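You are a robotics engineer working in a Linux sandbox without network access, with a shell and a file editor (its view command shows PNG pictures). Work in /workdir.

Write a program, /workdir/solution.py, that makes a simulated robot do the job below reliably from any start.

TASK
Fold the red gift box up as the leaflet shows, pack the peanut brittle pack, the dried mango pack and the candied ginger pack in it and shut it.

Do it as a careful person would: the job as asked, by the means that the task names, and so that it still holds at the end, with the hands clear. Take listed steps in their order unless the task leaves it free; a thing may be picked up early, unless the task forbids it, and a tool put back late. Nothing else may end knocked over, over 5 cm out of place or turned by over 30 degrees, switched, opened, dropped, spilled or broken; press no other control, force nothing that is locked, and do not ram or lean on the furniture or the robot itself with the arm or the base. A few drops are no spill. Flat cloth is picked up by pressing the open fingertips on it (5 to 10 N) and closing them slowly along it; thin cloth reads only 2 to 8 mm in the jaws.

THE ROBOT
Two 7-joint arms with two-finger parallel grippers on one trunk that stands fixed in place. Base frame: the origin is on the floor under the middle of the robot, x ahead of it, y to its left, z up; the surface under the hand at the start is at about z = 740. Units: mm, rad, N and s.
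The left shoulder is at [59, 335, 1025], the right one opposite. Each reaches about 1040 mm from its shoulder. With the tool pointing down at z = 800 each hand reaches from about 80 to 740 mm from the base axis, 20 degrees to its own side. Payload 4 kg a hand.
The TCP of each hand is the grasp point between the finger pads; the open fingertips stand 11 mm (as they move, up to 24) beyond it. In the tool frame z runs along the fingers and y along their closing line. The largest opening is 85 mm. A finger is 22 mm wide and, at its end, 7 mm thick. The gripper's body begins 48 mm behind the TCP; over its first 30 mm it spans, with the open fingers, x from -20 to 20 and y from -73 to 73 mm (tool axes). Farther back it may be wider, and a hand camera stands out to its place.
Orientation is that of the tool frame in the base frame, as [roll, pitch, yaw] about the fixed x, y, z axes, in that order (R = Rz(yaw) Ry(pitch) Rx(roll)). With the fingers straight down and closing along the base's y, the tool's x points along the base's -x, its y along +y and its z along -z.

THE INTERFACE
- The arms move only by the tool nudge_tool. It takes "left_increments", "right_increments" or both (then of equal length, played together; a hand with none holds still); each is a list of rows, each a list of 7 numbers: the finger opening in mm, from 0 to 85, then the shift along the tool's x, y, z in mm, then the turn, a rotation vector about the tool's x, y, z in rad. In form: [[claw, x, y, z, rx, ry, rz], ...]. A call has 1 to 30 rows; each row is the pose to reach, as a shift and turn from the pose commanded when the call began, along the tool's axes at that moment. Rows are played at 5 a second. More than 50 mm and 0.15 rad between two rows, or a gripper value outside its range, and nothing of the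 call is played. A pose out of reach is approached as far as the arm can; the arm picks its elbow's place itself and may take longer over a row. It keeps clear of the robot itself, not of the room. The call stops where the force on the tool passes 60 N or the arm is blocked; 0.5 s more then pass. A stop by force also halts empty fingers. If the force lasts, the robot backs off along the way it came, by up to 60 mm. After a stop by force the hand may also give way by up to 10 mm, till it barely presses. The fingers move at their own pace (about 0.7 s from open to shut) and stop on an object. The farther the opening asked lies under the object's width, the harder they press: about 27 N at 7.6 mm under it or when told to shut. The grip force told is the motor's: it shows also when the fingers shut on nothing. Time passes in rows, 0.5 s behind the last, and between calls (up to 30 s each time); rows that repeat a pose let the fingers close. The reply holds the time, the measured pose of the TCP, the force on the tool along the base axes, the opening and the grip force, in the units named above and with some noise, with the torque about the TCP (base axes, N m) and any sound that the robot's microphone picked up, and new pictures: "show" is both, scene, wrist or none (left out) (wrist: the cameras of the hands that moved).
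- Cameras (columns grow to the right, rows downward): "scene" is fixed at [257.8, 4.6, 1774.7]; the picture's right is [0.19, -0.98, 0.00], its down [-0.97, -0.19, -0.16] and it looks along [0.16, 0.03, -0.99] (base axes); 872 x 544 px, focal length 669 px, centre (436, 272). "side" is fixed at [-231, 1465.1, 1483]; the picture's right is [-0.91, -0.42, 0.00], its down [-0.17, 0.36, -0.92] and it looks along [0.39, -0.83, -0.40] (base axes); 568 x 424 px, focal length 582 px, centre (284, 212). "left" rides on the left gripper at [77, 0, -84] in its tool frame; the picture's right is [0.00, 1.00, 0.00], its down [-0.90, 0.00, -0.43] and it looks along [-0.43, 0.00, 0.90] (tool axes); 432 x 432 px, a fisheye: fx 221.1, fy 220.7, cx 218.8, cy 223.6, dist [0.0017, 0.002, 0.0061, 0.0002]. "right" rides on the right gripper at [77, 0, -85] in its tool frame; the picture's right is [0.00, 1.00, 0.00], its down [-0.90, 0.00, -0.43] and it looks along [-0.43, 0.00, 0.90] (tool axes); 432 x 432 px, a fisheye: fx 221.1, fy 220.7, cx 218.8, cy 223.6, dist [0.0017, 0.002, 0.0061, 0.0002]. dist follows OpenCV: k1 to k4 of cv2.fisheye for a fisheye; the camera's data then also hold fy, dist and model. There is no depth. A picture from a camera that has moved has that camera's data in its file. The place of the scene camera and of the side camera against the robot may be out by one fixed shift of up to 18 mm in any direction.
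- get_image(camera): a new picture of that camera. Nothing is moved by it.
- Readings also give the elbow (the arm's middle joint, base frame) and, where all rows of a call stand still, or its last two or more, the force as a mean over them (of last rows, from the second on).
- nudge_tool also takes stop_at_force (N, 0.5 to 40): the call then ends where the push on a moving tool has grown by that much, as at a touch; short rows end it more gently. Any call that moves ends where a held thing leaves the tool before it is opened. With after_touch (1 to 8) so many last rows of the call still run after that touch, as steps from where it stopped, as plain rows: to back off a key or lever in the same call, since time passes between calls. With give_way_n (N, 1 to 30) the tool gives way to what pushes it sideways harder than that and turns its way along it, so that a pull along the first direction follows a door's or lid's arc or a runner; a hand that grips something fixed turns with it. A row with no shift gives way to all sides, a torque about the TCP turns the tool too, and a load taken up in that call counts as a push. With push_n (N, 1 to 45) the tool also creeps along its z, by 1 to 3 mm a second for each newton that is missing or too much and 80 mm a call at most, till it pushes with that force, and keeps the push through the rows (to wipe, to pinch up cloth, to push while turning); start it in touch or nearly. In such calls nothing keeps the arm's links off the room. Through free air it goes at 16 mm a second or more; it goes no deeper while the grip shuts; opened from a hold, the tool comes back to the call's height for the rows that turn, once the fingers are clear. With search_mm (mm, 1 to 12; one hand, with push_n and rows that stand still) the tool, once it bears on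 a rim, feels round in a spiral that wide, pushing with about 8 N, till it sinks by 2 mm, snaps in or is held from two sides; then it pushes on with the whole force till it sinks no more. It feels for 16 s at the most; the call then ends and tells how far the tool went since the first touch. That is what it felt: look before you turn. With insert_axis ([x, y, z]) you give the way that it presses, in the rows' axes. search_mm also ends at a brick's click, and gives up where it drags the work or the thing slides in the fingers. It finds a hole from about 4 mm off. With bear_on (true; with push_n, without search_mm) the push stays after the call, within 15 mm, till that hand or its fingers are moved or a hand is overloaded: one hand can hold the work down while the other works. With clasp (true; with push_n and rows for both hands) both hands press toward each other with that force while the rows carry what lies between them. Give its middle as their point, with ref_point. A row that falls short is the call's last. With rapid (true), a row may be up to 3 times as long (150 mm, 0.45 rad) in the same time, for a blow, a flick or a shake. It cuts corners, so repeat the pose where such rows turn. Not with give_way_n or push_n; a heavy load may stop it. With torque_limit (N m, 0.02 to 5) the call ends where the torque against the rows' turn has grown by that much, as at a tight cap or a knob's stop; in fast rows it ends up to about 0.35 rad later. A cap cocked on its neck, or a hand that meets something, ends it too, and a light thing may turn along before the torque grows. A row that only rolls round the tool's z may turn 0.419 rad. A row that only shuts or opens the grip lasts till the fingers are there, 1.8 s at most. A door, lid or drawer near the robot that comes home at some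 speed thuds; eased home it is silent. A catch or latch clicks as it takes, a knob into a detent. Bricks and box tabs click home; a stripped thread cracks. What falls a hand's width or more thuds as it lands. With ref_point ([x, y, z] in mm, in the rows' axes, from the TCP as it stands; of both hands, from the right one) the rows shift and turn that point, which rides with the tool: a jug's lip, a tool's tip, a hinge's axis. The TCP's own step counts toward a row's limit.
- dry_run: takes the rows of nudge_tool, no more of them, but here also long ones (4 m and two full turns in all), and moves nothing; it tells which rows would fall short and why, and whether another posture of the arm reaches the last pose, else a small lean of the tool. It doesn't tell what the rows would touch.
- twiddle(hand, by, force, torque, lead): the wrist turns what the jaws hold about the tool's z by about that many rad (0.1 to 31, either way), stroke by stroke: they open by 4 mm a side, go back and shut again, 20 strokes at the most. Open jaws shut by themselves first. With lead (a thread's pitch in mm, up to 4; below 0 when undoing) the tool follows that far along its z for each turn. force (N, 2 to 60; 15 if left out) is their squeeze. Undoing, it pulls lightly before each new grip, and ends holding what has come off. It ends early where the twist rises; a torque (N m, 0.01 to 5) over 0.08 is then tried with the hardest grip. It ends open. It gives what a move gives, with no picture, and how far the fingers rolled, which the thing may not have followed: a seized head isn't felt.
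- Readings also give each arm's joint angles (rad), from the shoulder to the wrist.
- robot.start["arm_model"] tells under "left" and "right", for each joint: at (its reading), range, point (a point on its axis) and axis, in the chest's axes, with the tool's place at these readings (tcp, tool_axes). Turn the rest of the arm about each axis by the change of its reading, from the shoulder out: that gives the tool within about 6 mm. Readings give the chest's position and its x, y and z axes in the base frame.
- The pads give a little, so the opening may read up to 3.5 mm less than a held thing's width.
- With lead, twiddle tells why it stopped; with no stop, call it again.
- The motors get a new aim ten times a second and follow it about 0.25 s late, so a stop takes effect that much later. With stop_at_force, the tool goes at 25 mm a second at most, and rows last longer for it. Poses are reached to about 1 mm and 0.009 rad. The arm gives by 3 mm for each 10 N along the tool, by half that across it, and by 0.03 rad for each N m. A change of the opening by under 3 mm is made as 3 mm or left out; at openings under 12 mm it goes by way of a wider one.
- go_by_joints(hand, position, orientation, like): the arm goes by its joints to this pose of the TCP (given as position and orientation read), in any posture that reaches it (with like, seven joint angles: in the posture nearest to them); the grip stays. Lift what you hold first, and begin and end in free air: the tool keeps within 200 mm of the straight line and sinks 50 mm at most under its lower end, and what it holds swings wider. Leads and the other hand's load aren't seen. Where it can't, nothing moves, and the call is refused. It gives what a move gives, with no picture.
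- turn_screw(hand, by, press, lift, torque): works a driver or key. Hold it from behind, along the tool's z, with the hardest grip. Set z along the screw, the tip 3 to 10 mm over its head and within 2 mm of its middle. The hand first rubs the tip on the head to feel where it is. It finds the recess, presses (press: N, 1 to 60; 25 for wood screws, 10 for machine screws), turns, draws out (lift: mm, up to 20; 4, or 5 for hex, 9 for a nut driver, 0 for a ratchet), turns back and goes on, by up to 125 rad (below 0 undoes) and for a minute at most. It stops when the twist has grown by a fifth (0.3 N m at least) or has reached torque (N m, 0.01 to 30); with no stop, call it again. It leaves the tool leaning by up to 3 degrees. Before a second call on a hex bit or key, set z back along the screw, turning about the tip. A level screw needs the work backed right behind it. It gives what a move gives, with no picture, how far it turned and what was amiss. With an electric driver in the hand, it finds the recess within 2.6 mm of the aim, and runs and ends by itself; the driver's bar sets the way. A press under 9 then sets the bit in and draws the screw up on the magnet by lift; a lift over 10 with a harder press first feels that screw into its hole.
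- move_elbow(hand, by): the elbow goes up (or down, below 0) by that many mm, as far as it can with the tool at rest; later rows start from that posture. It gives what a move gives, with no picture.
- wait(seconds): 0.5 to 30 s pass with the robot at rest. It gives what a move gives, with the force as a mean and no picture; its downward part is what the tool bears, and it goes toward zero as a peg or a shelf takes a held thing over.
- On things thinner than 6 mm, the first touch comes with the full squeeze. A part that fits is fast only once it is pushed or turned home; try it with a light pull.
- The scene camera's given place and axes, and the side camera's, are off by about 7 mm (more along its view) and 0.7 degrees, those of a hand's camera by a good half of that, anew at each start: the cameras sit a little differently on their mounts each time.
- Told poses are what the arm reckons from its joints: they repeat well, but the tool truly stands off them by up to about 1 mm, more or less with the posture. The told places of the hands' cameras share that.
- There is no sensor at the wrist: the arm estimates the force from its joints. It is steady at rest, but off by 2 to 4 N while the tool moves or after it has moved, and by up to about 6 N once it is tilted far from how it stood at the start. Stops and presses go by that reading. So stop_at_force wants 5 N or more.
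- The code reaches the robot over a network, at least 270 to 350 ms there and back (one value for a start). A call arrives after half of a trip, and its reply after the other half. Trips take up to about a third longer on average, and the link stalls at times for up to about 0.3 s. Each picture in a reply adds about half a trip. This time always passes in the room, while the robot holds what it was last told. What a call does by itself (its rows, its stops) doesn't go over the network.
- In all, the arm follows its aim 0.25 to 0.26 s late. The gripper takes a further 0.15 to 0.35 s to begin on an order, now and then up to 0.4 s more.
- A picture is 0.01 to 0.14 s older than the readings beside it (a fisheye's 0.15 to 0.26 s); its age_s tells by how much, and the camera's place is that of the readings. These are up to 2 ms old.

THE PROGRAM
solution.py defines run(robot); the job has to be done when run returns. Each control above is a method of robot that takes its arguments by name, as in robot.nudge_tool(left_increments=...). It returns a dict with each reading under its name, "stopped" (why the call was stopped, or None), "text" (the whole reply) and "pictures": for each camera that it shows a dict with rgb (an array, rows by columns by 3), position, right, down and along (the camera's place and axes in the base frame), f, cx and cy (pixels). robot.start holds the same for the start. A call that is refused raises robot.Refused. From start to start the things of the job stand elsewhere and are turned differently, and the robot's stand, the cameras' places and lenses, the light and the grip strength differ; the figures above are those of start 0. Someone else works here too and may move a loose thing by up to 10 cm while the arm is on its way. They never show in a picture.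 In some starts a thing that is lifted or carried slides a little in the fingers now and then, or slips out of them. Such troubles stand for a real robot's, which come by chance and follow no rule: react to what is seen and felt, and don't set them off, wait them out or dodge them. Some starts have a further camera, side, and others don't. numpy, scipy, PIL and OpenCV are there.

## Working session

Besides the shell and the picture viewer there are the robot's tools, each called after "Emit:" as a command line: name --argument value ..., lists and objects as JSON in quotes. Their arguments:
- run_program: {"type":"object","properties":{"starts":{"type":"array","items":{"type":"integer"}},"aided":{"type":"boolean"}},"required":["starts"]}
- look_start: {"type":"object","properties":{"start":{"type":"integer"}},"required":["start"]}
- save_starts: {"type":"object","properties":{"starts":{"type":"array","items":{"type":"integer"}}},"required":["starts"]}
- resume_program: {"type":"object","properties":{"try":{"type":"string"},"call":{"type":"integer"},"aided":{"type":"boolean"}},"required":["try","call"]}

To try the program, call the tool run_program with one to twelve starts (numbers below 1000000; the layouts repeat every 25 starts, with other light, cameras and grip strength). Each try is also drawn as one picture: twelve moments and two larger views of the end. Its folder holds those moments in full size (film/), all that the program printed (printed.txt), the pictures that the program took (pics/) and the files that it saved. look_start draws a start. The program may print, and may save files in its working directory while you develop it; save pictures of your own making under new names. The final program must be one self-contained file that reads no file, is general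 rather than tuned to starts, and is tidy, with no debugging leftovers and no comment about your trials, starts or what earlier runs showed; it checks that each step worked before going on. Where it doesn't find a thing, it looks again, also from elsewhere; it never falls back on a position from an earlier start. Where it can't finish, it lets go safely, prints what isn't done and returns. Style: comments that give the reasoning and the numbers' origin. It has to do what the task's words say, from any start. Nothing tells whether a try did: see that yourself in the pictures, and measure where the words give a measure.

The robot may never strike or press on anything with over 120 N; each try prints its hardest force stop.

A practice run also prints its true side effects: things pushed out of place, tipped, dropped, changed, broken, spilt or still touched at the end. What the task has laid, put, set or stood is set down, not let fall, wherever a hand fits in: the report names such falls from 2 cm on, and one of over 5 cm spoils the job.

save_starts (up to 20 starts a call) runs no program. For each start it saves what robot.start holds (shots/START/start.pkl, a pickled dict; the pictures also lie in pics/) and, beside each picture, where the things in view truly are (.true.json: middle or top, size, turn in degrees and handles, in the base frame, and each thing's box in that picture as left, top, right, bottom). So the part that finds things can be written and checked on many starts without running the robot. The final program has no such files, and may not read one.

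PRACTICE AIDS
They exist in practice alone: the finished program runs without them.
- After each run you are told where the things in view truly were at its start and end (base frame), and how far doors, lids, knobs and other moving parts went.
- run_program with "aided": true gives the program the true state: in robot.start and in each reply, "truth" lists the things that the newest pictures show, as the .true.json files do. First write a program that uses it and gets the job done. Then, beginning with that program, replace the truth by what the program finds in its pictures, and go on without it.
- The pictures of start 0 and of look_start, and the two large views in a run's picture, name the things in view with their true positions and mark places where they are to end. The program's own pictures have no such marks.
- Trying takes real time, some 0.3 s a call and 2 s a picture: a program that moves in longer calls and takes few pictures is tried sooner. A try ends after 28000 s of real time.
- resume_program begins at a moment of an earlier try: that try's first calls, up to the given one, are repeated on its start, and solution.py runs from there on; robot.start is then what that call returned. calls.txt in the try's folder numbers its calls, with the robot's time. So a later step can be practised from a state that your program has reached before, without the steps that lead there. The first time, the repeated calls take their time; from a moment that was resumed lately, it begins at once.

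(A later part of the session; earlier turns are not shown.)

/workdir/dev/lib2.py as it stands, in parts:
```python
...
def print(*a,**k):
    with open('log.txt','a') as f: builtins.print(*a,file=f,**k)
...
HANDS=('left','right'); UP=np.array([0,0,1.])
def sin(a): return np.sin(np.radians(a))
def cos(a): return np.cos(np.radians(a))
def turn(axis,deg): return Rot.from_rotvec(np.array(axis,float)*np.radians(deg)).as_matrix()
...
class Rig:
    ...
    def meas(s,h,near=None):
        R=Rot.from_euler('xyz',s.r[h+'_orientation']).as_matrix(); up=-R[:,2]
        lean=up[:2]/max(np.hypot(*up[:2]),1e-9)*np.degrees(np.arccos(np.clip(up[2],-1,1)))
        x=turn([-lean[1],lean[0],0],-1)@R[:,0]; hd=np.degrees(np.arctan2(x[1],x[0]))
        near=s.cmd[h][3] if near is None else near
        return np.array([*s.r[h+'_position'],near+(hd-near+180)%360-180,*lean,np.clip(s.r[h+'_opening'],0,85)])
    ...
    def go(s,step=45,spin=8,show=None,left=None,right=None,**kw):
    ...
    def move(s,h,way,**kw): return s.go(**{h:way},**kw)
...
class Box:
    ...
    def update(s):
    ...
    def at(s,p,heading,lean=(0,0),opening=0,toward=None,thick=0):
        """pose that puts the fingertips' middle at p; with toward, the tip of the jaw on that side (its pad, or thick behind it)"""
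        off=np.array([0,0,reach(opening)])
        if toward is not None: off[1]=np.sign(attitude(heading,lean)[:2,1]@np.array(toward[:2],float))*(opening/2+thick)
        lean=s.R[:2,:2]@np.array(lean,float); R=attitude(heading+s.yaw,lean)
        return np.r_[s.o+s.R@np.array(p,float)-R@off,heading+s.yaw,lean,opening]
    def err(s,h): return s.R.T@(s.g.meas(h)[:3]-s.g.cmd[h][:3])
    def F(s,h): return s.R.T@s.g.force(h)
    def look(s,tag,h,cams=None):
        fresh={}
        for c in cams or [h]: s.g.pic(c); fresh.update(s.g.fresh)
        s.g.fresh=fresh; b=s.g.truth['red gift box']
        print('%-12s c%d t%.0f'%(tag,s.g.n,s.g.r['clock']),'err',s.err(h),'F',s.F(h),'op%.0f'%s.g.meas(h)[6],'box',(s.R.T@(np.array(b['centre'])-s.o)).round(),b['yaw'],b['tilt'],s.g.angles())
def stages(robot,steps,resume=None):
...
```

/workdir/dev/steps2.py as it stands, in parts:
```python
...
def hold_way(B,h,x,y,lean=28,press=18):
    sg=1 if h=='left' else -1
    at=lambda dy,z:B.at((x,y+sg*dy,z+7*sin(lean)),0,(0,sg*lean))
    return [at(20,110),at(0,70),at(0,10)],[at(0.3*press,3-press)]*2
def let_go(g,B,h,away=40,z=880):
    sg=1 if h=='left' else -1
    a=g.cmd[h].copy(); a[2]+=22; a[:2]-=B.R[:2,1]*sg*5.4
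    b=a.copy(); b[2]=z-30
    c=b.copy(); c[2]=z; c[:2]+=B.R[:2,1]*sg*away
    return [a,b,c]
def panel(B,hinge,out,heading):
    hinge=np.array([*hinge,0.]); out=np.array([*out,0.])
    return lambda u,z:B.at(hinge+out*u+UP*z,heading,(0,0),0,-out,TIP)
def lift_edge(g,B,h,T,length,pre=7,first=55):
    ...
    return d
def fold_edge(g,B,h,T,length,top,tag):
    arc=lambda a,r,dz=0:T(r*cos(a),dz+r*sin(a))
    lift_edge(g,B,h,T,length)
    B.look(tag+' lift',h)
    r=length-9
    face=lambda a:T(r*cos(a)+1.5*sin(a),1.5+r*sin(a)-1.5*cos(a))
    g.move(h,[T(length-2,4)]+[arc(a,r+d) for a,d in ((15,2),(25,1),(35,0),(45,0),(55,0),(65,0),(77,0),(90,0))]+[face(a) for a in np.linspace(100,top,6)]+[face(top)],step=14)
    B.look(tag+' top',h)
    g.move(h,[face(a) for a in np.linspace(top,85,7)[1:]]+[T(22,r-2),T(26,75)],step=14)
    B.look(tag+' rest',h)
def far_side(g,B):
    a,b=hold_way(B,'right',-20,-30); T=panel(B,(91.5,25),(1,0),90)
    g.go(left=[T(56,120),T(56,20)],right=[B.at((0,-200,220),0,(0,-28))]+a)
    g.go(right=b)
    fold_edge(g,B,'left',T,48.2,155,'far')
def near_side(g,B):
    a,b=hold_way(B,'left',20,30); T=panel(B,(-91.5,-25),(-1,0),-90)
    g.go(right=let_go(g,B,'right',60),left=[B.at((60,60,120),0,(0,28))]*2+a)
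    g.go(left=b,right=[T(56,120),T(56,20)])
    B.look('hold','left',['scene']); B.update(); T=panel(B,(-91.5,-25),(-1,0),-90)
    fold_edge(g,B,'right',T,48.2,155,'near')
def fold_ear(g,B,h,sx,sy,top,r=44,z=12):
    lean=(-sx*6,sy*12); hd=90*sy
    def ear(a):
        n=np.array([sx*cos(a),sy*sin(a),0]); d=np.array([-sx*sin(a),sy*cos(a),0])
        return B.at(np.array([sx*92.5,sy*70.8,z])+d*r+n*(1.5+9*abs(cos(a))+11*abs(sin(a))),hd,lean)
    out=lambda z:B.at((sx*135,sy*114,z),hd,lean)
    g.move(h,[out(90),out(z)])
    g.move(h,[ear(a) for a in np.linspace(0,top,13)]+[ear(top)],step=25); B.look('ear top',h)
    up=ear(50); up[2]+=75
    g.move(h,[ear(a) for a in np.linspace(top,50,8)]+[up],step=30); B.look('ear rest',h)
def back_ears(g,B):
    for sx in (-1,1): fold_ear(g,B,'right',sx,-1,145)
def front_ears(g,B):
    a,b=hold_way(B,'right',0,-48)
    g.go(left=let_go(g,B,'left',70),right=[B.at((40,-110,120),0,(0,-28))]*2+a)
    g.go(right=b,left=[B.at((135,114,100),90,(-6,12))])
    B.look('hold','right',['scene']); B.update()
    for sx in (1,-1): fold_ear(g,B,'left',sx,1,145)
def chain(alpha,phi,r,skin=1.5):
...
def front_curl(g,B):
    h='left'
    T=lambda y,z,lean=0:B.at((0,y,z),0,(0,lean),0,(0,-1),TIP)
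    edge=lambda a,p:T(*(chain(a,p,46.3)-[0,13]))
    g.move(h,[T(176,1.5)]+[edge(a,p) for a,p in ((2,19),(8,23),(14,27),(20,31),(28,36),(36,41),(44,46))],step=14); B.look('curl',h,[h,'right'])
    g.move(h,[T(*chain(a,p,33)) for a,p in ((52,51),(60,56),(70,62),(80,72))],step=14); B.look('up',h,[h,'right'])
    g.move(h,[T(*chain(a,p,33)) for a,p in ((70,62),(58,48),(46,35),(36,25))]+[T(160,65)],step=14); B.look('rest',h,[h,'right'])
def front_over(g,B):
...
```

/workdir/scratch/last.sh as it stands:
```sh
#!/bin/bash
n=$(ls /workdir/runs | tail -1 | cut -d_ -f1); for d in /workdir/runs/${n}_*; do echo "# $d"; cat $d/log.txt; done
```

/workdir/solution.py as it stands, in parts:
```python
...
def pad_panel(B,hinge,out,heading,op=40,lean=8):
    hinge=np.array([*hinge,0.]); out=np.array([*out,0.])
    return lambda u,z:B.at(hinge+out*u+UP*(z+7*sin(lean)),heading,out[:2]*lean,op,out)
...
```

```bash
/workdir/scratch/last.sh
```

```text
# /workdir/runs/017_start3
== ready after call 0 19:05:40
home left 8.5 [ 450.3  300.1 1000.1   -0.2   -0.2   -0.2   85. ] [-0.1, 0.3, -0.2, 1.7, 0.1, 1.2, -0.1]
home right 17.8 [ 449.9 -199.8 1000.2    0.    -0.     0.2   85. ] [0.3, 0.3, -0.0, 1.7, 0.0, 1.2, -0.3]
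== near after call 2 19:06:07
   give 6.2 edge -1.8 [ 6.2 -0.3  2.4] [10.8 -1.1 -0.4]
lift         c7 t30 err [-0.4  0.1  0.1] F [ 1.  -0.4  0.3] op40 box [-0.  1.  1.] 179.0 0 Fs=19
rest         c26 t54 err [-0.6 -0.1 -0.5] F [-0.8  0.4 -1. ] op61 box [0. 0. 1.] 179.0 0 Fs=67
92 89.0 dF [4.  0.5 0.2] derr [ 1.  -0.1  1.2] M 0.088
105 95.0 dF [4.4 0.1 1. ] derr [ 2.8 -0.2  0.4] M 0.098
120 109.7 dF [ 5.1 -0.4  0.1] derr [2.1 0.3 1.8] M 0.107
105 99.9 dF [3.6 0.9 2.4] derr [0.9 0.4 0.9] M 0.087
92 90.1 dF [ 2.4 -1.9  1. ] derr [ 1.   0.8 -0.3] M 0.053
105 97.5 dF [4.7 0.8 1.1] derr [2.  0.5 0.5] M 0.105
120 110.2 dF [5.5 0.7 1.5] derr [2.8 0.  0.7] M 0.125
== press after call 35 19:08:57
press 14     c38 t77 err [ 7.6  0.3 10.6] F [ 9.3  1.3 13. ] op0 box [1. 0. 1.] 180.0 0 Fbe=-37 Ffe=-37 Fs=150
rest         c40 t81 err [-0.3  0.6 -0.3] F [-2.  -0.5 -1.4] op0 box [1. 0. 1.] 180.0 0 Fbe=-24 Ffe=-24 Fs=79
press 8      c42 t86 err [1.8 0.2 9.4] F [ 0.3  2.3 15.4] op0 box [1. 0. 1.] 180.0 0 Fbe=-76 Ffe=-76 Fs=160
rest         c44 t90 err [-0.8  0.4  0.3] F [-1.6  0.2 -1.5] op0 box [1. 0. 1.] 180.0 0 Fbe=-38 Ffe=-38 Fs=82
press 3      c46 t95 err [ 2.3 -0.3 13.3] F [-2.3  3.3 21.8] op0 box [1. 0. 1.] 180.0 0 Fbe=-79 Ffe=-79 Fs=161
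rest         c48 t100 err [-0.3  0.3 -0.8] F [-1.2  0.2 -1.5] op0 box [1. 0. 1.] 180.0 0 Fbe=-42 Ffe=-42 Fs=83
press -2     c50 t105 err [ 2.9 -0.3 17.7] F [-3.3  2.9 28.6] op0 box [1. 0. 1.] 180.0 0 Fbe=-79 Ffe=-79 Fs=162
rest         c52 t110 err [-0.2  0.  -0.1] F [-1.1  0.6 -0.2] op0 box [1. 0. 1.] 180.0 0 Fbe=-44 Ffe=-44 Fs=83
== end after call 52 19:11:08
```

```bash
cd /workdir
cat > dev/e7.py <<'E'
def press(g,B):
    h='left'; g.cmd[h]=g.meas(h,90); g.cmd[h][6]=0; g.n=7; T=panel(B,(91.5,20),(1,0),90)
    face=lambda a,r=39:T(r*cos(a)+1.5*sin(a),1.5+r*sin(a)-1.5*cos(a))
    arc=lambda a,r,dz=0:T(r*cos(a),dz+r*sin(a))
    g.move(h,[T(62,30)]*5+[T(58,4),T(46,4)]+[arc(a,39+d) for a,d in ((15,2),(25,1),(35,0),(45,0),(55,0),(65,0))],step=14)
    for top,w in ((100,0),(100,10),(125,0),(125,5),(125,25)):
        g.move(h,[face(a) for a in np.linspace(70,top,5)]+[face(top)],step=12); B.look('top %d'%top,h)
        if w: g.r=g.robot.wait(seconds=w); g.n+=1
        g.move(h,[face(a) for a in np.linspace(top,50,8)]+[T(45,25)],step=12); B.look('rest %d'%w,h)
def run(robot):
    stages(robot,[press],('017_start3','press'))
E
cat dev/lib2.py dev/steps2.py dev/e7.py > solution.py
```

```text
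(no output)
```

Emit:
resume_program --try "017_start3" --call 7 --aided true

```text
start 3: the program ran to its end; ended at 108 s after 24 calls; force stops 0; side effects: gift box is still touched; picture: runs/018_start3/film.png
truly, at the start (base frame, mm): red gift box middle [492.0, 104.0, 741.0], turned 179.0 degrees; peanut brittle pack middle [470.0, -300.0, 758.0], turned -119.0 degrees; red gift box inside top [492.0, 102.0, 743.0], turned 179.0 degrees; dried mango pack middle [539.0, -338.0, 758.0], turned -119.0 degrees; candied ginger pack middle [607.0, -376.0, 758.0], turned -119.0 degrees; sweets board middle [539.0, -338.0, 744.0], turned -119.0 degrees; red gift box lid flap middle [486.0, -175.0, 741.0], turned to 0.0 degrees (shut 90.0, open 0.0); red gift box left lid wing middle [593.0, -92.0, 741.0], turned to 0.0 degrees (shut 90.0, open 0.0); red gift box lid middle [488.0, -87.0, 741.0], turned to -0.0 degrees (shut 90.0, open 0.0); red gift box right side middle [377.0, 107.0, 741.0], turned to 0.0 degrees (shut 90.0, open 0.0); red gift box back wall middle [490.0, 6.0, 741.0], turned to -0.0 degrees (shut 90.0, open 0.0); red gift box front wall middle [495.0, 202.0, 741.0], turned to -0.0 degrees (shut 90.0, open 0.0); red gift box right back ear middle [375.0, 9.0, 741.0], turned to 0.0 degrees (shut 90.0, open 0.0); red gift box right front ear middle [379.0, 207.0, 741.0], turned to -0.0 degrees (shut 90.0, open 0.0); red gift box wall top middle [495.0, 230.0, 741.0], turned to -0.0 degrees (shut 90.0, open 0.0); red gift box right lid wing middle [383.0, -88.0, 741.0], turned to 0.0 degrees (shut 90.0, open 0.0)
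truly, at the end (base frame, mm): red gift box middle [493.0, 105.0, 741.0], turned 180.0 degrees; peanut brittle pack middle [470.0, -300.0, 758.0], turned -119.0 degrees; red gift box inside top [493.0, 104.0, 743.0], turned 180.0 degrees; dried mango pack middle [539.0, -338.0, 758.0], turned -119.0 degrees; candied ginger pack middle [607.0, -376.0, 758.0], turned -119.0 degrees; red gift box left side middle [591.0, 105.0, 765.0], turned to 73.9 degrees (shut 90.0, open 0.0); red gift box back wall middle [492.0, 7.0, 741.0], turned to 0.0 degrees (shut 90.0, open 0.0); red gift box left front ear middle [592.0, 205.0, 765.0], turned to 0.0 degrees (shut 90.0, open 0.0); red gift box right back ear middle [377.0, 8.0, 742.0], turned to 0.0 degrees (shut 90.0, open 0.0); red gift box right side middle [377.0, 106.0, 742.0], turned to 0.0 degrees (shut 90.0, open 0.0); red gift box left back ear middle [590.0, 7.0, 765.0], turned to 0.0 degrees (shut 90.0, open 0.0); red gift box lid middle [492.0, -86.0, 742.0], turned to -0.0 degrees (shut 90.0, open 0.0); red gift box front wall middle [493.0, 204.0, 742.0], turned to -0.0 degrees (shut 90.0, open 0.0); red gift box right lid wing middle [386.0, -88.0, 742.0], turned to 0.0 degrees (shut 90.0, open 0.0); red gift box right front ear middle [378.0, 206.0, 742.0], turned to -0.0 degrees (shut 90.0, open 0.0); red gift box wall top middle [494.0, 231.0, 742.0], turned to -0.0 degrees (shut 90.0, open 0.0)
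truly, parts that move: red gift box lid flap turns from 90 (shut) to 0 (open) degrees: 0 at the start, 0 to 0 on the way, 0 at the end; red gift box left lid wing turns from 90 (shut) to 0 (open) degrees: 0 at the start, 0 to 0 on the way, 0 at the end; red gift box lid turns from 90 (shut) to 0 (open) degrees: -0 at the start, -0 to -0 on the way, -0 at the end; red gift box right side turns from 90 (shut) to 0 (open) degrees: 0 at the start, 0 to 0 on the way, 0 at the end; red gift box back wall turns from 90 (shut) to 0 (open) degrees: -0 at the start, -0 to -0 on the way, 0 at the end; red gift box front wall turns from 90 (shut) to 0 (open) degrees: -0 at the start, -0 to -0 on the way, -0 at the end; red gift box right back ear turns from 90 (shut) to 0 (open) degrees: 0 at the start, 0 to 0 on the way, 0 at the end; red gift box right front ear turns from 90 (shut) to 0 (open) degrees: -0 at the start, -0 to -0 on the way, -0 at the end
```

```bash
/workdir/scratch/last.sh
```

```text
# /workdir/runs/018_start3
== press after call 35 19:13:49
top 100      c10 t36 err [ 1.   0.1 -0.2] F [ 3.4 -0.1 -1.2] op0 box [0. 0. 1.] 179.0 0 Fs=103
rest 0       c12 t40 err [-0.1 -0.  -0.9] F [-0.7  0.2 -0.3] op0 box [0. 0. 1.] 179.0 0 Fs=54
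top 100      c14 t43 err [ 0.9 -0.1  0. ] F [ 3.1 -0.9 -1. ] op0 box [0. 0. 1.] 179.0 0 Fs=103
rest 10      c17 t57 err [ 0.1  0.3 -0.3] F [-1.8  0.1 -1. ] op0 box [0. 0. 1.] 179.0 0 Fs=60
top 125      c19 t60 err [ 1.3 -0.2  0.5] F [ 3.9  0.8 -1. ] op0 box [0. 0. 1.] 179.0 0 Fs=124
rest 0       c21 t63 err [0.4 0.2 0.3] F [-1.3  0.1 -0.2] op0 box [0. 0. 1.] 179.0 0 Fs=67
top 125      c23 t66 err [ 0.9 -0.1  0.5] F [ 3.7 -0.9 -0.8] op0 box [0. 0. 1.] 179.0 0 Fs=124
rest 5       c26 t76 err [ 0.6 -0.5 -0.3] F [-0.6 -0.7 -1. ] op0 box [1. 0. 1.] 180.0 0 Fs=73
top 125      c28 t78 err [ 0.4 -0.1  0.4] F [2.6 0.5 0.5] op0 box [1. 0. 1.] 180.0 0 Fs=125
rest 25      c31 t108 err [ 0.5  0.8 -0.1] F [-1.5 -0.2 -0.5] op0 box [1. 0. 1.] 180.0 0 Fs=74
== end after call 31 19:18:23
```

```bash
cd /workdir
python3 - <<'E'
s=open('dev/steps2.py').read()
a=s.index('def fold_edge'); b=s.index('def far_side')
s=s[:a]+'''def fold_edge(g,B,h,T,length,top,tag,dwell=5,push=0):
    d=lift_edge(g,B,h,T,length); B.look(tag+' lift',h)
    r=length-9
    arc=lambda a,r,dz=0:T(r*cos(a),dz+r*sin(a))
    face=lambda a:T(r*cos(a)+1.5*sin(a),1.5+r*sin(a)-1.5*cos(a))
    edge=lambda a,dz=0:T(length*cos(a)-5+dz*0.4,1.5+length*sin(a)-1.5*cos(a)-dz)
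    over=[face(a) for a in (100,110,120)]+[(face(130)+edge(130))/2,edge(138)]
    g.move(h,[T(length-2,3)]+[arc(a,r+d) for a,d in ((15,2),(25,1),(35,0),(45,0),(55,0),(65,0),(77,0),(90,0))]+over+[edge(top),edge(top,push),edge(top,push)],step=14)
    B.look(tag+' top',h)
    if dwell: g.r=g.robot.wait(seconds=dwell); g.n+=1
    g.move(h,over[::-1]+[face(88),T(16,r),T(22,r+2),T(26,75)],step=14)
    B.look(tag+' rest',h)
def drag(g,B):
    goal=np.array([455,110.]); yaw=0
    P={'left':(0,100),'right':(0,-200)}
    g.go(**{h:[B.at((*P[h],100),0),B.at((*P[h],10),0)] for h in HANDS})
    g.go(**{h:[B.at((*P[h],-1),0)]*2 for h in HANDS}); print(B.F('left'),B.F('right'))
    o0,y0=B.o.copy(),B.yaw; way={h:[] for h in HANDS}
    for t in np.linspace(0,1,6)[1:]:
        B.o[:2]=o0[:2]+(goal-o0[:2])*t; B.yaw=y0+(yaw-y0)*t; B.R=turn(UP,B.yaw)
        for h in HANDS: way[h].append(B.at((*P[h],-1),0))
    g.go(**way); print(B.F('left'),B.err('left'),B.F('right'),B.err('right'))
    g.go(**{h:[B.at((*P[h],8),0),B.at((*P[h],120),0)] for h in HANDS}); B.look('dragged','left',['scene']); B.update()
'''+s[b:]
s=s.replace("fold_edge(g,B,'left',T,48.2,155,'far')","fold_edge(g,B,'left',T,48.2,147,'far',5,4)").replace("fold_edge(g,B,'right',T,48.2,155,'near')","fold_edge(g,B,'right',T,48.2,152,'near',5,5)")
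s=s.replace("right=[B.at((0,-200,220),0,(0,-28))]+a)","right=a)")
s=s.replace("out=lambda z:B.at((sx*135,sy*114,z),hd,lean)","out=lambda z:B.at((sx*146,sy*100,z),hd,lean)").replace("for a in np.linspace(0,top,13)]","for a in np.linspace(-30,top,13)]")
s=s.replace("up=ear(50)","up=ear(35)").replace("np.linspace(top,50,8)","np.linspace(top,35,8)").replace("sx,-1,145","sx,-1,130").replace("sx,1,145","sx,1,130")
s=s.replace("(52,51),(60,56),(70,62),(80,72)","(52,48),(60,50),(70,52),(78,55)").replace("(70,62),(58,48),(46,35),(36,25)","(70,50),(58,42),(46,32),(36,22)")
open('dev/steps2.py','w').write(s)
E
cat > dev/e4.py <<'E'
def run(robot):
    stages(robot,[ready,drag,far_side,near_side,back_ears,front_ears,front_lift,front_curl,front_over])
E
cat dev/lib2.py dev/steps2.py dev/e4.py > solution.py; python3 -c "import solution"
```

```text
(no output)
```

Emit:
run_program --starts '[3]' --aided true

```text
start 3: the program ran to its end; ended at 187 s after 93 calls; force stops 0; side effects: gift box is still touched; gift box inner is still touched; picture: runs/019_start3/film.png
truly, at the start (base frame, mm): red gift box middle [492.0, 104.0, 741.0], turned 179.0 degrees; peanut brittle pack middle [470.0, -300.0, 758.0], turned -119.0 degrees; red gift box inside top [492.0, 102.0, 743.0], turned 179.0 degrees; dried mango pack middle [539.0, -338.0, 758.0], turned -119.0 degrees; candied ginger pack middle [607.0, -376.0, 758.0], turned -119.0 degrees; sweets board middle [539.0, -338.0, 744.0], turned -119.0 degrees; red gift box lid flap middle [486.0, -175.0, 741.0], turned to 0.0 degrees (shut 90.0, open 0.0); red gift box left lid wing middle [593.0, -92.0, 741.0], turned to 0.0 degrees (shut 90.0, open 0.0); red gift box lid middle [488.0,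 -87.0, 741.0], turned to -0.0 degrees (shut 90.0, open 0.0); red gift box right side middle [377.0, 107.0, 741.0], turned to 0.0 degrees (shut 90.0, open 0.0); red gift box back wall middle [490.0, 6.0, 741.0], turned to -0.0 degrees (shut 90.0, open 0.0); red gift box front wall middle [495.0, 202.0, 741.0], turned to -0.0 degrees (shut 90.0, open 0.0); red gift box right back ear middle [375.0, 9.0, 741.0], turned to 0.0 degrees (shut 90.0, open 0.0); red gift box right front ear middle [379.0, 207.0, 741.0], turned to -0.0 degrees (shut 90.0, open 0.0); red gift box wall top middle [495.0, 230.0, 741.0], turned to -0.0 degrees (shut 90.0, open 0.0); red gift box right lid wing middle [383.0, -88.0, 741.0], turned to 0.0 degrees (shut 90.0, open 0.0)
truly, at the end (base frame, mm): red gift box middle [464.0, 109.0, 741.0], turned -179.0 degrees; peanut brittle pack middle [470.0, -300.0, 758.0], turned -119.0 degrees; red gift box inside top [464.0, 108.0, 743.0], turned -179.0 degrees; dried mango pack middle [539.0, -338.0, 758.0], turned -119.0 degrees; candied ginger pack middle [607.0, -376.0, 758.0], turned -119.0 degrees; red gift box wall top middle [462.0, 179.0, 791.0], turned to 68.7 degrees (shut 90.0, open 0.0); red gift box front wall middle [462.0, 183.0, 766.0], turned to 91.0 degrees (shut 90.0, open 0.0); red gift box inner wall middle [463.0, 153.0, 792.0], turned to 19.1 degrees (shut 90.0, open 0.0); red gift box back wall middle [466.0, 11.0, 742.0], turned to 0.0 degrees (shut 90.0, open 0.0); red gift box left front ear middle [531.0, 167.0, 768.0], turned to 119.8 degrees (shut 90.0, open 0.0); red gift box left back ear middle [535.0, 29.0, 768.0], turned to 65.4 degrees (shut 90.0, open 0.0); red gift box left side middle [558.0, 112.0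, 766.0], turned to 84.4 degrees (shut 90.0, open 0.0); red gift box right back ear middle [351.0, 9.0, 742.0], turned to 0.0 degrees (shut 90.0, open 0.0); red gift box right front ear middle [346.0, 207.0, 742.0], turned to 0.0 degrees (shut 90.0, open 0.0); red gift box lid middle [468.0, -82.0, 742.0], turned to -0.0 degrees (shut 90.0, open 0.0); red gift box right side middle [348.0, 107.0, 742.0], turned to 0.0 degrees (shut 90.0, open 0.0)
truly, parts that move: red gift box lid flap turns from 90 (shut) to 0 (open) degrees: 0 at the start, 0 to 0 on the way, 0 at the end; red gift box left lid wing turns from 90 (shut) to 0 (open) degrees: 0 at the start, 0 to 0 on the way, 0 at the end; red gift box lid turns from 90 (shut) to 0 (open) degrees: -0 at the start, -0 to -0 on the way, -0 at the end; red gift box right side turns from 90 (shut) to 0 (open) degrees: 0 at the start, 0 to 0 on the way, 0 at the end; red gift box back wall turns from 90 (shut) to 0 (open) degrees: -0 at the start, -0 to -0 on the way, 0 at the end; red gift box front wall turns from 90 (shut) to 0 (open) degrees: -0 at the start, -0 to 103 on the way, 91 at the end; red gift box right back ear turns from 90 (shut) to 0 (open) degrees: 0 at the start, 0 to 0 on the way, 0 at the end; red gift box right front ear turns from 90 (shut) to 0 (open) degrees: -0 at the start, -0 to -0 on the way, 0 at the end
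```

```bash
/workdir/scratch/last.sh
```

```text
# /workdir/runs/019_start3
== ready after call 0 19:21:23
home left 8.5 [450.1 299.8 999.7   0.    0.1   0.1  85. ] [-0.1, 0.3, -0.2, 1.7, 0.1, 1.2, -0.1]
home right 17.9 [ 449.9 -199.8 1000.     0.2   -0.     0.2   85. ] [0.3, 0.3, -0.0, 1.7, 0.0, 1.2, -0.3]
== drag after call 2 19:21:55
[-2.3 -0.2  8. ] [-0.4 -2.2  9. ]
[ 4.3 -0.5  5.2] [ 3.3 -0.7  3.9] [ 4.8 -2.9  7.1] [3.1 0.  3.9]
dragged      c7 t25 err [-0.2  0.5  0.5] F [ 0.3 -1.3 -1.9] op0 box [6. 0. 2.] 180.0 0 
== far_side after call 7 19:22:15
   give 5.4 edge -2.6 [5.4 0.4 2.6] [11.3  0.3 -2.6]
   give 7.8 edge -2.8 [7.8 0.9 2.7] [12.6 -0.3 -2.1]
far lift     c13 t38 err [-0.5  1.  -0.2] F [-0.8  0.6 -0.6] op0 box [-1.  0.  1.] -180.0 0 Fs=19
far top      c15 t43 err [ 3.1 -0.3  6.9] F [2.6 0.6 8.6] op0 box [-1.  0.  1.] -180.0 0 Fbe=-14 Ffe=-14 Fs=141
far rest     c18 t53 err [-0.   0.1  0.5] F [ 0.  -0.9 -2.1] op0 box [-1.  0.  1.] -180.0 0 Fbe=-6 Ffe=-6 Fs=73
== near_side after call 18 19:23:37
hold         c21 t62 err [ 0.3 -3.6 14.8] F [-4.7 -2.7 32.6] op0 box [-1. -1.  1.] -180.0 0 Fbe=-6 Ffe=-6 Fs=73
   give 6.2 edge -1.8 [-6.2  0.7  1.2] [-6.9 -0.3  2.8]
near lift    c24 t70 err [-0.  -0.4  0.4] F [ 1.8 -0.6  0.5] op0 box [ 2. -0.  1.] -179.0 0 Fbe=-6 Ffe=-6 Fs=73
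near top     c26 t74 err [-0.  -0.3  0.3] F [ 2.2 -2.1  1.1] op0 box [2. 1. 1.] -179.0 0 Fbe=-6 Ffe=-6 Fs=73
near rest    c29 t84 err [-0.7 -0.4 -0.1] F [ 1.4  0.5 -0.7] op0 box [2. 1. 1.] -179.0 0 Fbe=-6 Ffe=-6 Fs=73
== back_ears after call 29 19:25:15
ear top      c32 t90 err [-0.2  0.1  0.7] F [ 2.6 -0.2  1.8] op0 box [2. 1. 1.] -179.0 0 Ffe=-6 Fs=73
ear rest     c34 t94 err [-0.1  0.2 -0.6] F [ 2.2 -2.   0. ] op0 box [2. 1. 1.] -179.0 0 Ffe=-6 Fs=73
ear top      c37 t101 err [-0.1  0.9 -0.7] F [ 1.8 -1.9  1.2] op0 box [2. 1. 1.] -179.0 0 Fbe=124 Ffe=-6 Fs=87
ear rest     c39 t104 err [-0.2 -0.1  0.3] F [ 1.7 -1.3  0.5] op0 box [2. 1. 1.] -179.0 0 Fbe=66 Ffe=-6 Fs=82
== front_ears after call 39 19:26:11
hold         c42 t114 err [ 0.9  3.9 14.8] F [-1.7 -0.9 27. ] op0 box [2. 1. 1.] -179.0 0 Fbe=66 Ffe=-6 Fs=82
ear top      c45 t120 err [-1.1 -0.5  0.8] F [-0.9  0.9 -0.6] op0 box [ 0. -0.  1.] -179.0 0 Fbe=66 Ffe=126 Fs=86
ear rest     c47 t124 err [-0.2  0.5 -0.3] F [ 0.1 -0.1 -1.4] op0 box [ 0. -0.  1.] -179.0 0 Fbe=66 Ffe=66 Fs=83
ear top      c50 t131 err [ 0.1  0.4 -0.1] F [ 0.6  1.1 -0.5] op0 box [ 1. -0.  1.] -179.0 0 Fbe=66 Ffe=66 Fs=83
ear rest     c52 t134 err [-0.3  0.  -0.3] F [ 0.1  0.7 -1.6] op0 box [ 1. -0.  1.] -179.0 0 Fbe=66 Ffe=66 Fs=83
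== front_lift after call 52 19:27:51
front        c54 t139 err [0.4 0.5 0. ] F [-0.1  0.5 -1.1] op0 box [ 1. -0.  1.] -179.0 0 Fbe=65 Ffe=66 Fs=83
   give 5.1 edge -1.9 [0.6 5.1 1.8] [-1.1  9.1  4.1]
rest         c57 t147 err [-0.1  0.   0.7] F [-0.  -0.8  0.4] op0 box [ 0. -1.  1.] -179.0 0 iw=8 Fbe=65 Ffe=66 Fs=83 wt=9
== front_curl after call 57 19:28:31
curl         c60 t151 err [0.1 0.4 0.8] F [-0.5  2.9 -1.7] op0 box [ 0. -1.  1.] -179.0 0 fw=47 iw=21 Fbe=65 Ffe=73 Fs=74 wt=25
up           c63 t154 err [0.2 0.4 1.1] F [ 0.2  2.2 -0.2] op0 box [ 1. -1.  1.] -179.0 0 fw=85 iw=17 Fbe=65 Ffe=88 Fs=73 wt=21
rest         c66 t157 err [-0.5  0.   0.4] F [-0.2 -0.3 -1.5] op0 box [ 1. -1.  1.] -179.0 0 fw=42 iw=10 Fbe=65 Ffe=69 Fs=73 wt=11
== front_over after call 66 19:29:10
before       c69 t161 err [-0.6  0.1 -0. ] F [ 0.2  2.1 -2.4] op45 box [ 1. -1.  1.] -179.0 0 fw=42 iw=10 Fbe=65 Ffe=69 Fs=73 wt=11
push         c72 t164 err [0.3 0.6 0.9] F [ 0.7  4.  -0.2] op45 box [ 1. -1.  1.] -179.0 0 fw=84 iw=12 Fbe=65 Ffe=87 Fs=72 wt=16
wall up      c75 t167 err [0.2 1.6 0.6] F [0.1 6.4 0.1] op45 box [ 1. -1.  1.] -179.0 0 fw=98 iw=16 Fbe=65 Ffe=116 Fs=70 wt=21
lean25       c78 t170 err [0.4 1.4 9.7] F [-3.7  6.5 20.1] op40 box [ 1. -1.  1.] -179.0 0 fw=103 iw=24 Fbe=65 Ffe=140 Fs=71 wt=43
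lean0        c81 t173 err [ 2.3 -1.   5. ] F [ 0.6 -0.6  8.3] op38 box [ 1. -1.  1.] -179.0 0 fw=96 iw=20 Fbe=65 Ffe=124 Fs=75 wt=51
w20          c84 t177 err [ 2.1 -0.3  6.2] F [ 0.6 -0.5 10.5] op32 box [ 1. -1.  1.] -179.0 0 fw=89 iw=23 Fbe=65 Ffe=118 Fs=78 wt=59
w13          c87 t180 err [ 2.2 -2.7  9.7] F [-2.1 -3.5 18.1] op32 box [ 1. -1.  1.] -179.0 0 fw=88 iw=23 Fbe=65 Ffe=117 Fs=79 wt=62
w6           c90 t183 err [ 2.1 -2.6  8.9] F [-0.5 -3.9 16.7] op32 box [ 1. -1.  1.] -179.0 0 fw=85 iw=23 Fbe=65 Ffe=115 Fs=80 wt=65
open         c93 t186 err [ 2.3 -2.3  4.5] F [ 1.4 -2.7  7.4] op46 box [ 1. -1.  1.] -179.0 0 fw=91 iw=19 Fbe=65 Ffe=120 Fs=84 wt=69
== end after call 93 19:30:46
```

```bash
cd /workdir
python3 - <<'E'
s=open('dev/steps2.py').read()
a=s.index('def fold_edge'); b=s.index('def drag')
s=s[:a]+'''def pad_panel(B,hinge,out,heading,op=36,lean=8):
    hinge=np.array([*hinge,0.]); out=np.array([*out,0.])
    return lambda u,z:B.at(hinge+out*u+UP*(z+7*sin(lean)),heading,out[:2]*lean,op,out)
def fold_edge(g,B,h,P,length,top,tag,dwell=5,push=0):
    T=pad_panel(B,*P); g.move(h,[T(length+8,60),T(length+8,15)])
    d=lift_edge(g,B,h,T,length); B.look(tag+' lift',h)
    r=length-9; T=panel(B,*P)
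    arc=lambda a,r,dz=0:T(r*cos(a),dz+r*sin(a))
    face=lambda a:T(r*cos(a)+1.5*sin(a),1.5+r*sin(a)-1.5*cos(a))
    edge=lambda a,dz=0:T(length*cos(a)-5+dz*0.2,1.5+length*sin(a)-1.5*cos(a)-dz)
    over=[face(a) for a in (100,110,120)]+[(face(130)+edge(130))/2,edge(138),edge(min(top,149))]
    g.move(h,[T(length+10,32)]*4+[T(length+8,3),T(length-2,3)]+[arc(a,r+d) for a,d in ((15,2),(25,1),(35,0),(45,0),(55,0),(65,0),(77,0),(90,0))]+over+[edge(top),edge(top,push),edge(top,push)],step=14)
    B.look(tag+' top',h)
    if dwell: g.r=g.robot.wait(seconds=dwell); g.n+=1
    g.move(h,over[::-1]+[face(a) for a in (96,93,90,87,84,81,78,74,70)]+[T(26,r),T(28,75)],step=14)
    B.look(tag+' rest',h)
'''+s[b:]
a=s.index('def far_side'); b=s.index('def fold_ear')
s=s[:a]+'''def far_side(g,B):
    a,b=hold_way(B,'right',-20,-30)
    g.go(left=[B.at((140,25,120),90,opening=36)],right=a); g.go(right=b)
    fold_edge(g,B,'left',((91.5,25),(1,0),90),48.2,160,'far',5,8)
def near_side(g,B):
    a,b=hold_way(B,'left',20,30)
    g.go(right=let_go(g,B,'right',60),left=[B.at((60,60,120),0,(0,28))]*2+a)
    g.go(left=b,right=[B.at((-140,-25,120),-90,opening=36)])
    B.look('hold','left',['scene']); B.update()
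    fold_edge(g,B,'right',((-91.5,-25),(-1,0),-90),48.2,160,'near',5,8)
'''+s[b:]
s=s.replace("out=lambda z:B.at((sx*146,sy*100,z),hd,lean)","out=lambda z:ear(-62)+[0,0,z-12,0,0,0,0]").replace("for a in np.linspace(-30,top,13)]","for a in np.linspace(-62,top,16)]")
s=s.replace("sx,-1,130","sx,-1,135").replace("sx,1,130","sx,1,145")
open('dev/steps2.py','w').write(s)
E
cat > dev/e4.py <<'E'
def run(robot):
    stages(robot,[ready,drag,far_side,near_side,back_ears,front_ears,front_lift,front_curl,front_over],('019_start3','far_side'))
E
cat dev/lib2.py dev/steps2.py dev/e4.py > solution.py; python3 -c "import solution"
```

```text
(no output)
```

Emit:
resume_program --try "019_start3" --call 7 --aided true

```text
start 3: the program ran to its end; ended at 200 s after 88 calls; force stops 0; side effects: gift box is still touched; gift box inner is still touched; picture: runs/020_start3/film.png
truly, at the start (base frame, mm): red gift box middle [492.0, 104.0, 741.0], turned 179.0 degrees; peanut brittle pack middle [470.0, -300.0, 758.0], turned -119.0 degrees; red gift box inside top [492.0, 102.0, 743.0], turned 179.0 degrees; dried mango pack middle [539.0, -338.0, 758.0], turned -119.0 degrees; candied ginger pack middle [607.0, -376.0, 758.0], turned -119.0 degrees; sweets board middle [539.0, -338.0, 744.0], turned -119.0 degrees; red gift box lid flap middle [486.0, -175.0, 741.0], turned to 0.0 degrees (shut 90.0, open 0.0); red gift box left lid wing middle [593.0, -92.0, 741.0], turned to 0.0 degrees (shut 90.0, open 0.0); red gift box lid middle [488.0, -87.0, 741.0], turned to -0.0 degrees (shut 90.0, open 0.0); red gift box right side middle [377.0, 107.0, 741.0], turned to 0.0 degrees (shut 90.0, open 0.0); red gift box back wall middle [490.0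, 6.0, 741.0], turned to -0.0 degrees (shut 90.0, open 0.0); red gift box front wall middle [495.0, 202.0, 741.0], turned to -0.0 degrees (shut 90.0, open 0.0); red gift box right back ear middle [375.0, 9.0, 741.0], turned to 0.0 degrees (shut 90.0, open 0.0); red gift box right front ear middle [379.0, 207.0, 741.0], turned to -0.0 degrees (shut 90.0, open 0.0); red gift box wall top middle [495.0, 230.0, 741.0], turned to -0.0 degrees (shut 90.0, open 0.0); red gift box right lid wing middle [383.0, -88.0, 741.0], turned to 0.0 degrees (shut 90.0, open 0.0)
truly, at the end (base frame, mm): red gift box middle [464.0, 109.0, 741.0], turned -179.0 degrees; peanut brittle pack middle [470.0, -300.0, 758.0], turned -119.0 degrees; red gift box inside top [464.0, 107.0, 743.0], turned -179.0 degrees; dried mango pack middle [539.0, -338.0, 758.0], turned -119.0 degrees; candied ginger pack middle [607.0, -376.0, 758.0], turned -119.0 degrees; red gift box wall top middle [462.0, 180.0, 790.0], turned to 75.1 degrees (shut 90.0, open 0.0); red gift box front wall middle [462.0, 183.0, 766.0], turned to 89.2 degrees (shut 90.0, open 0.0); red gift box inner wall middle [463.0, 154.0, 790.0], turned to 19.5 degrees (shut 90.0, open 0.0); red gift box back wall middle [466.0, 11.0, 742.0], turned to 0.0 degrees (shut 90.0, open 0.0); red gift box left front ear middle [526.0, 179.0, 767.0], turned to 94.9 degrees (shut 90.0, open 0.0); red gift box left back ear middle [533.0, 30.0, 767.0], turned to 68.9 degrees (shut 90.0, open 0.0); red gift box left side middle [557.0, 111.0, 766.0], turned to 86.8 degrees (shut 90.0, open 0.0); red gift box right back ear middle [350.0, 9.0, 742.0], turned to 0.0 degrees (shut 90.0, open 0.0); red gift box right front ear middle [346.0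, 207.0, 742.0], turned to 0.0 degrees (shut 90.0, open 0.0); red gift box right side middle [348.0, 107.0, 742.0], turned to 0.1 degrees (shut 90.0, open 0.0); red gift box lid middle [468.0, -82.0, 742.0], turned to -0.0 degrees (shut 90.0, open 0.0)
truly, parts that move: red gift box lid flap turns from 90 (shut) to 0 (open) degrees: 0 at the start, 0 to 0 on the way, 0 at the end; red gift box left lid wing turns from 90 (shut) to 0 (open) degrees: 0 at the start, 0 to 0 on the way, 0 at the end; red gift box lid turns from 90 (shut) to 0 (open) degrees: -0 at the start, -0 to -0 on the way, -0 at the end; red gift box right side turns from 90 (shut) to 0 (open) degrees: 0 at the start, 0 to 0.2 on the way, 0.1 at the end; red gift box back wall turns from 90 (shut) to 0 (open) degrees: -0 at the start, -0 to -0 on the way, 0 at the end; red gift box front wall turns from 90 (shut) to 0 (open) degrees: -0 at the start, -0 to 101.9 on the way, 89.2 at the end; red gift box right back ear turns from 90 (shut) to 0 (open) degrees: 0 at the start, 0 to 0 on the way, 0 at the end; red gift box right front ear turns from 90 (shut) to 0 (open) degrees: -0 at the start, -0 to -0 on the way, 0 at the end
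```

```bash
/workdir/scratch/last.sh
```

```text
# /workdir/runs/020_start3
== far_side after call 7 19:33:41
   give 5.8 edge -2.2 [5.8 0.7 2.4] [11.1 -0.   0.3]
   give 7.2 edge -3.0 [7.2 1.  2.7] [12.5  0.4 -1.6]
far lift     c14 t39 err [-0.7 -0.4  0.6] F [0.1 0.  1.5] op36 box [-1.  0.  1.] -180.0 0 Fs=16
far top      c16 t46 err [ 5.3 -0.5 14.1] F [ 2.5  1.7 21.4] op0 box [-1.  0.  1.] -180.0 0 Fbe=-42 Ffe=-42 Fs=151
far rest     c19 t57 err [-0.4 -0.1  0.2] F [-0.8 -0.1 -1.7] op0 box [-0.  0.  1.] -180.0 0 Fbe=-41 Ffe=-41 Fs=83
== near_side after call 19 19:34:58
hold         c22 t67 err [ 0.1 -3.4 14.8] F [-2.7 -1.9 33.4] op0 box [-1.  0.  1.] -180.0 0 Fbe=-41 Ffe=-41 Fs=83
   give 6.5 edge -1.5 [-6.5  0.4  0.8] [-6.5 -1.4  2.8]
near lift    c26 t75 err [-0.6 -0.8 -0.1] F [ 1.5 -1.5  0.1] op36 box [2. 0. 1.] -179.0 0 Fbe=-41 Ffe=-41 Fs=83
near top     c28 t82 err [-0.3 -0.2  0.1] F [ 2.1 -0.3  1.2] op0 box [2. 0. 1.] -179.0 0 Fbe=-41 Ffe=-41 Fs=83
near rest    c31 t93 err [-1.  -0.1  0.5] F [ 1.8 -1.9  0.3] op0 box [2. 0. 1.] -179.0 0 Fbe=-41 Ffe=-41 Fs=83
== back_ears after call 31 19:36:21
ear top      c34 t100 err [-0.8 -0.5  0.4] F [ 2.2 -1.3  0.7] op0 box [2. 0. 1.] -179.0 0 Ffe=-41 Fs=83
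ear rest     c36 t104 err [-0.2  0.1 -0. ] F [ 3.  -1.2  0.1] op0 box [2. 0. 1.] -179.0 0 Ffe=-41 Fs=83
ear top      c39 t111 err [-0.4  0.6 -0.5] F [ 0.6 -1.8  0.9] op0 box [2. 0. 1.] -179.0 0 Fbe=130 Ffe=-41 Fs=90
ear rest     c41 t115 err [ 0.3 -0.3 -0.2] F [ 3.  -0.7 -0.1] op0 box [2. 0. 1.] -179.0 0 Fbe=69 Ffe=-41 Fs=89
== front_ears after call 41 19:37:16
hold         c44 t124 err [ 0.   4.5 14.7] F [-1.9 -1.  27.7] op0 box [2. 0. 1.] -179.0 0 Fbe=69 Ffe=-41 Fs=89
ear top      c47 t131 err [-0.5 -0.2  0.5] F [-0.8  1.4 -0.8] op0 box [ 0. -0.  1.] -179.0 0 Fbe=69 Ffe=142 Fs=88
ear rest     c49 t135 err [-0.3 -0.1  0.3] F [-0.5  0.9 -1.6] op0 box [ 0. -0.  1.] -179.0 0 Fbe=69 Ffe=76 Fs=88
ear top      c52 t143 err [ 0.4 -0.1  0.4] F [ 0.3  2.  -1.3] op0 box [ 1. -0.  1.] -179.0 0 Fbe=69 Ffe=76 Fs=88
ear rest     c54 t146 err [0.5 0.2 0.5] F [-0.1  0.5 -1.2] op0 box [ 1. -0.  1.] -179.0 0 Fbe=69 Ffe=76 Fs=88
== front_lift after call 54 19:38:34
front        c56 t151 err [ 0.1 -0.1  0.5] F [ 0.4  0.1 -0.2] op0 box [ 1. -0.  1.] -179.0 0 Fbe=69 Ffe=76 Fs=88
   give 5.2 edge -1.8 [0.6 5.2 2. ] [-1.   9.7  4.8]
rest         c59 t158 err [ 0.1 -0.2  0.1] F [-0.5 -0.5  0.7] op0 box [ 0. -1.  1.] -179.0 0 iw=10 Fbe=69 Ffe=76 Fs=88 wt=8
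== front_curl after call 59 19:39:07
curl         c62 t162 err [0.4 0.1 1.1] F [-0.5  3.4 -0.7] op0 box [ 0. -1.  1.] -179.0 0 fw=46 iw=25 Fbe=69 Ffe=80 Fs=82 wt=22
up           c65 t165 err [0.7 0.1 1.4] F [-1.2  2.1  1.9] op0 box [ 1. -1.  1.] -179.0 0 fw=82 iw=22 Fbe=69 Ffe=88 Fs=82 wt=20
rest         c68 t169 err [ 0.6 -0.3  0.3] F [-1.2 -1.6 -1.2] op0 box [ 1. -1.  1.] -179.0 0 fw=42 iw=12 Fbe=69 Ffe=78 Fs=82 wt=10
== front_over after call 68 19:39:38
before       c71 t173 err [ 0.4 -0.4  0.3] F [ 0.5  3.7 -2.3] op46 box [ 1. -1.  1.] -179.0 0 fw=42 iw=12 Fbe=69 Ffe=78 Fs=82 wt=10
push         c74 t177 err [0.  1.1 0.3] F [ 1.4  5.3 -1.6] op46 box [ 1. -1.  1.] -179.0 0 fw=84 iw=15 Fbe=69 Ffe=88 Fs=81 wt=14
wall up      c77 t180 err [0.1 2.  0.8] F [-0.1  6.8 -0.4] op46 box [ 1. -1.  1.] -179.0 0 fw=95 iw=21 Fbe=69 Ffe=124 Fs=79 wt=22
lean25       c80 t182 err [0.4 1.5 7.5] F [-3.1  6.4 15.7] op41 box [ 1. -1.  1.] -179.0 0 fw=102 iw=26 Fbe=69 Ffe=140 Fs=73 wt=44
  STOP 81 stopped in row 5 (left hand): the held thing left the tool; the commanded p
lean0        c83 t186 err [0. 0. 0.] F [-0.6  0.5  3.7] op36 box [ 1. -1.  1.] -179.0 0 fw=97 iw=21 Fbe=69 Ffe=125 Fs=75 wt=48
w20          c86 t189 err [ 1.9 -0.7  4.3] F [-1.8 -0.6 14. ] op32 box [ 1. -1.  1.] -179.0 0 fw=89 iw=27 Fbe=69 Ffe=110 Fs=81 wt=58
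w13          c89 t192 err [ 2.  -2.5  5.7] F [-0.1 -2.4 15. ] op33 box [ 1. -1.  1.] -179.0 0 fw=87 iw=23 Fbe=69 Ffe=102 Fs=85 wt=68
w6           c92 t195 err [ 2.2 -2.   4.9] F [ 0.6 -1.5 13.7] op34 box [ 1. -1.  1.] -179.0 0 fw=85 iw=23 Fbe=69 Ffe=98 Fs=85 wt=72
open         c95 t199 err [ 1.9 -1.5  1.1] F [ 0.3 -0.   6.1] op46 box [ 1. -1.  1.] -179.0 0 fw=89 iw=20 Fbe=69 Ffe=95 Fs=87 wt=75
== end after call 95 19:41:09
```

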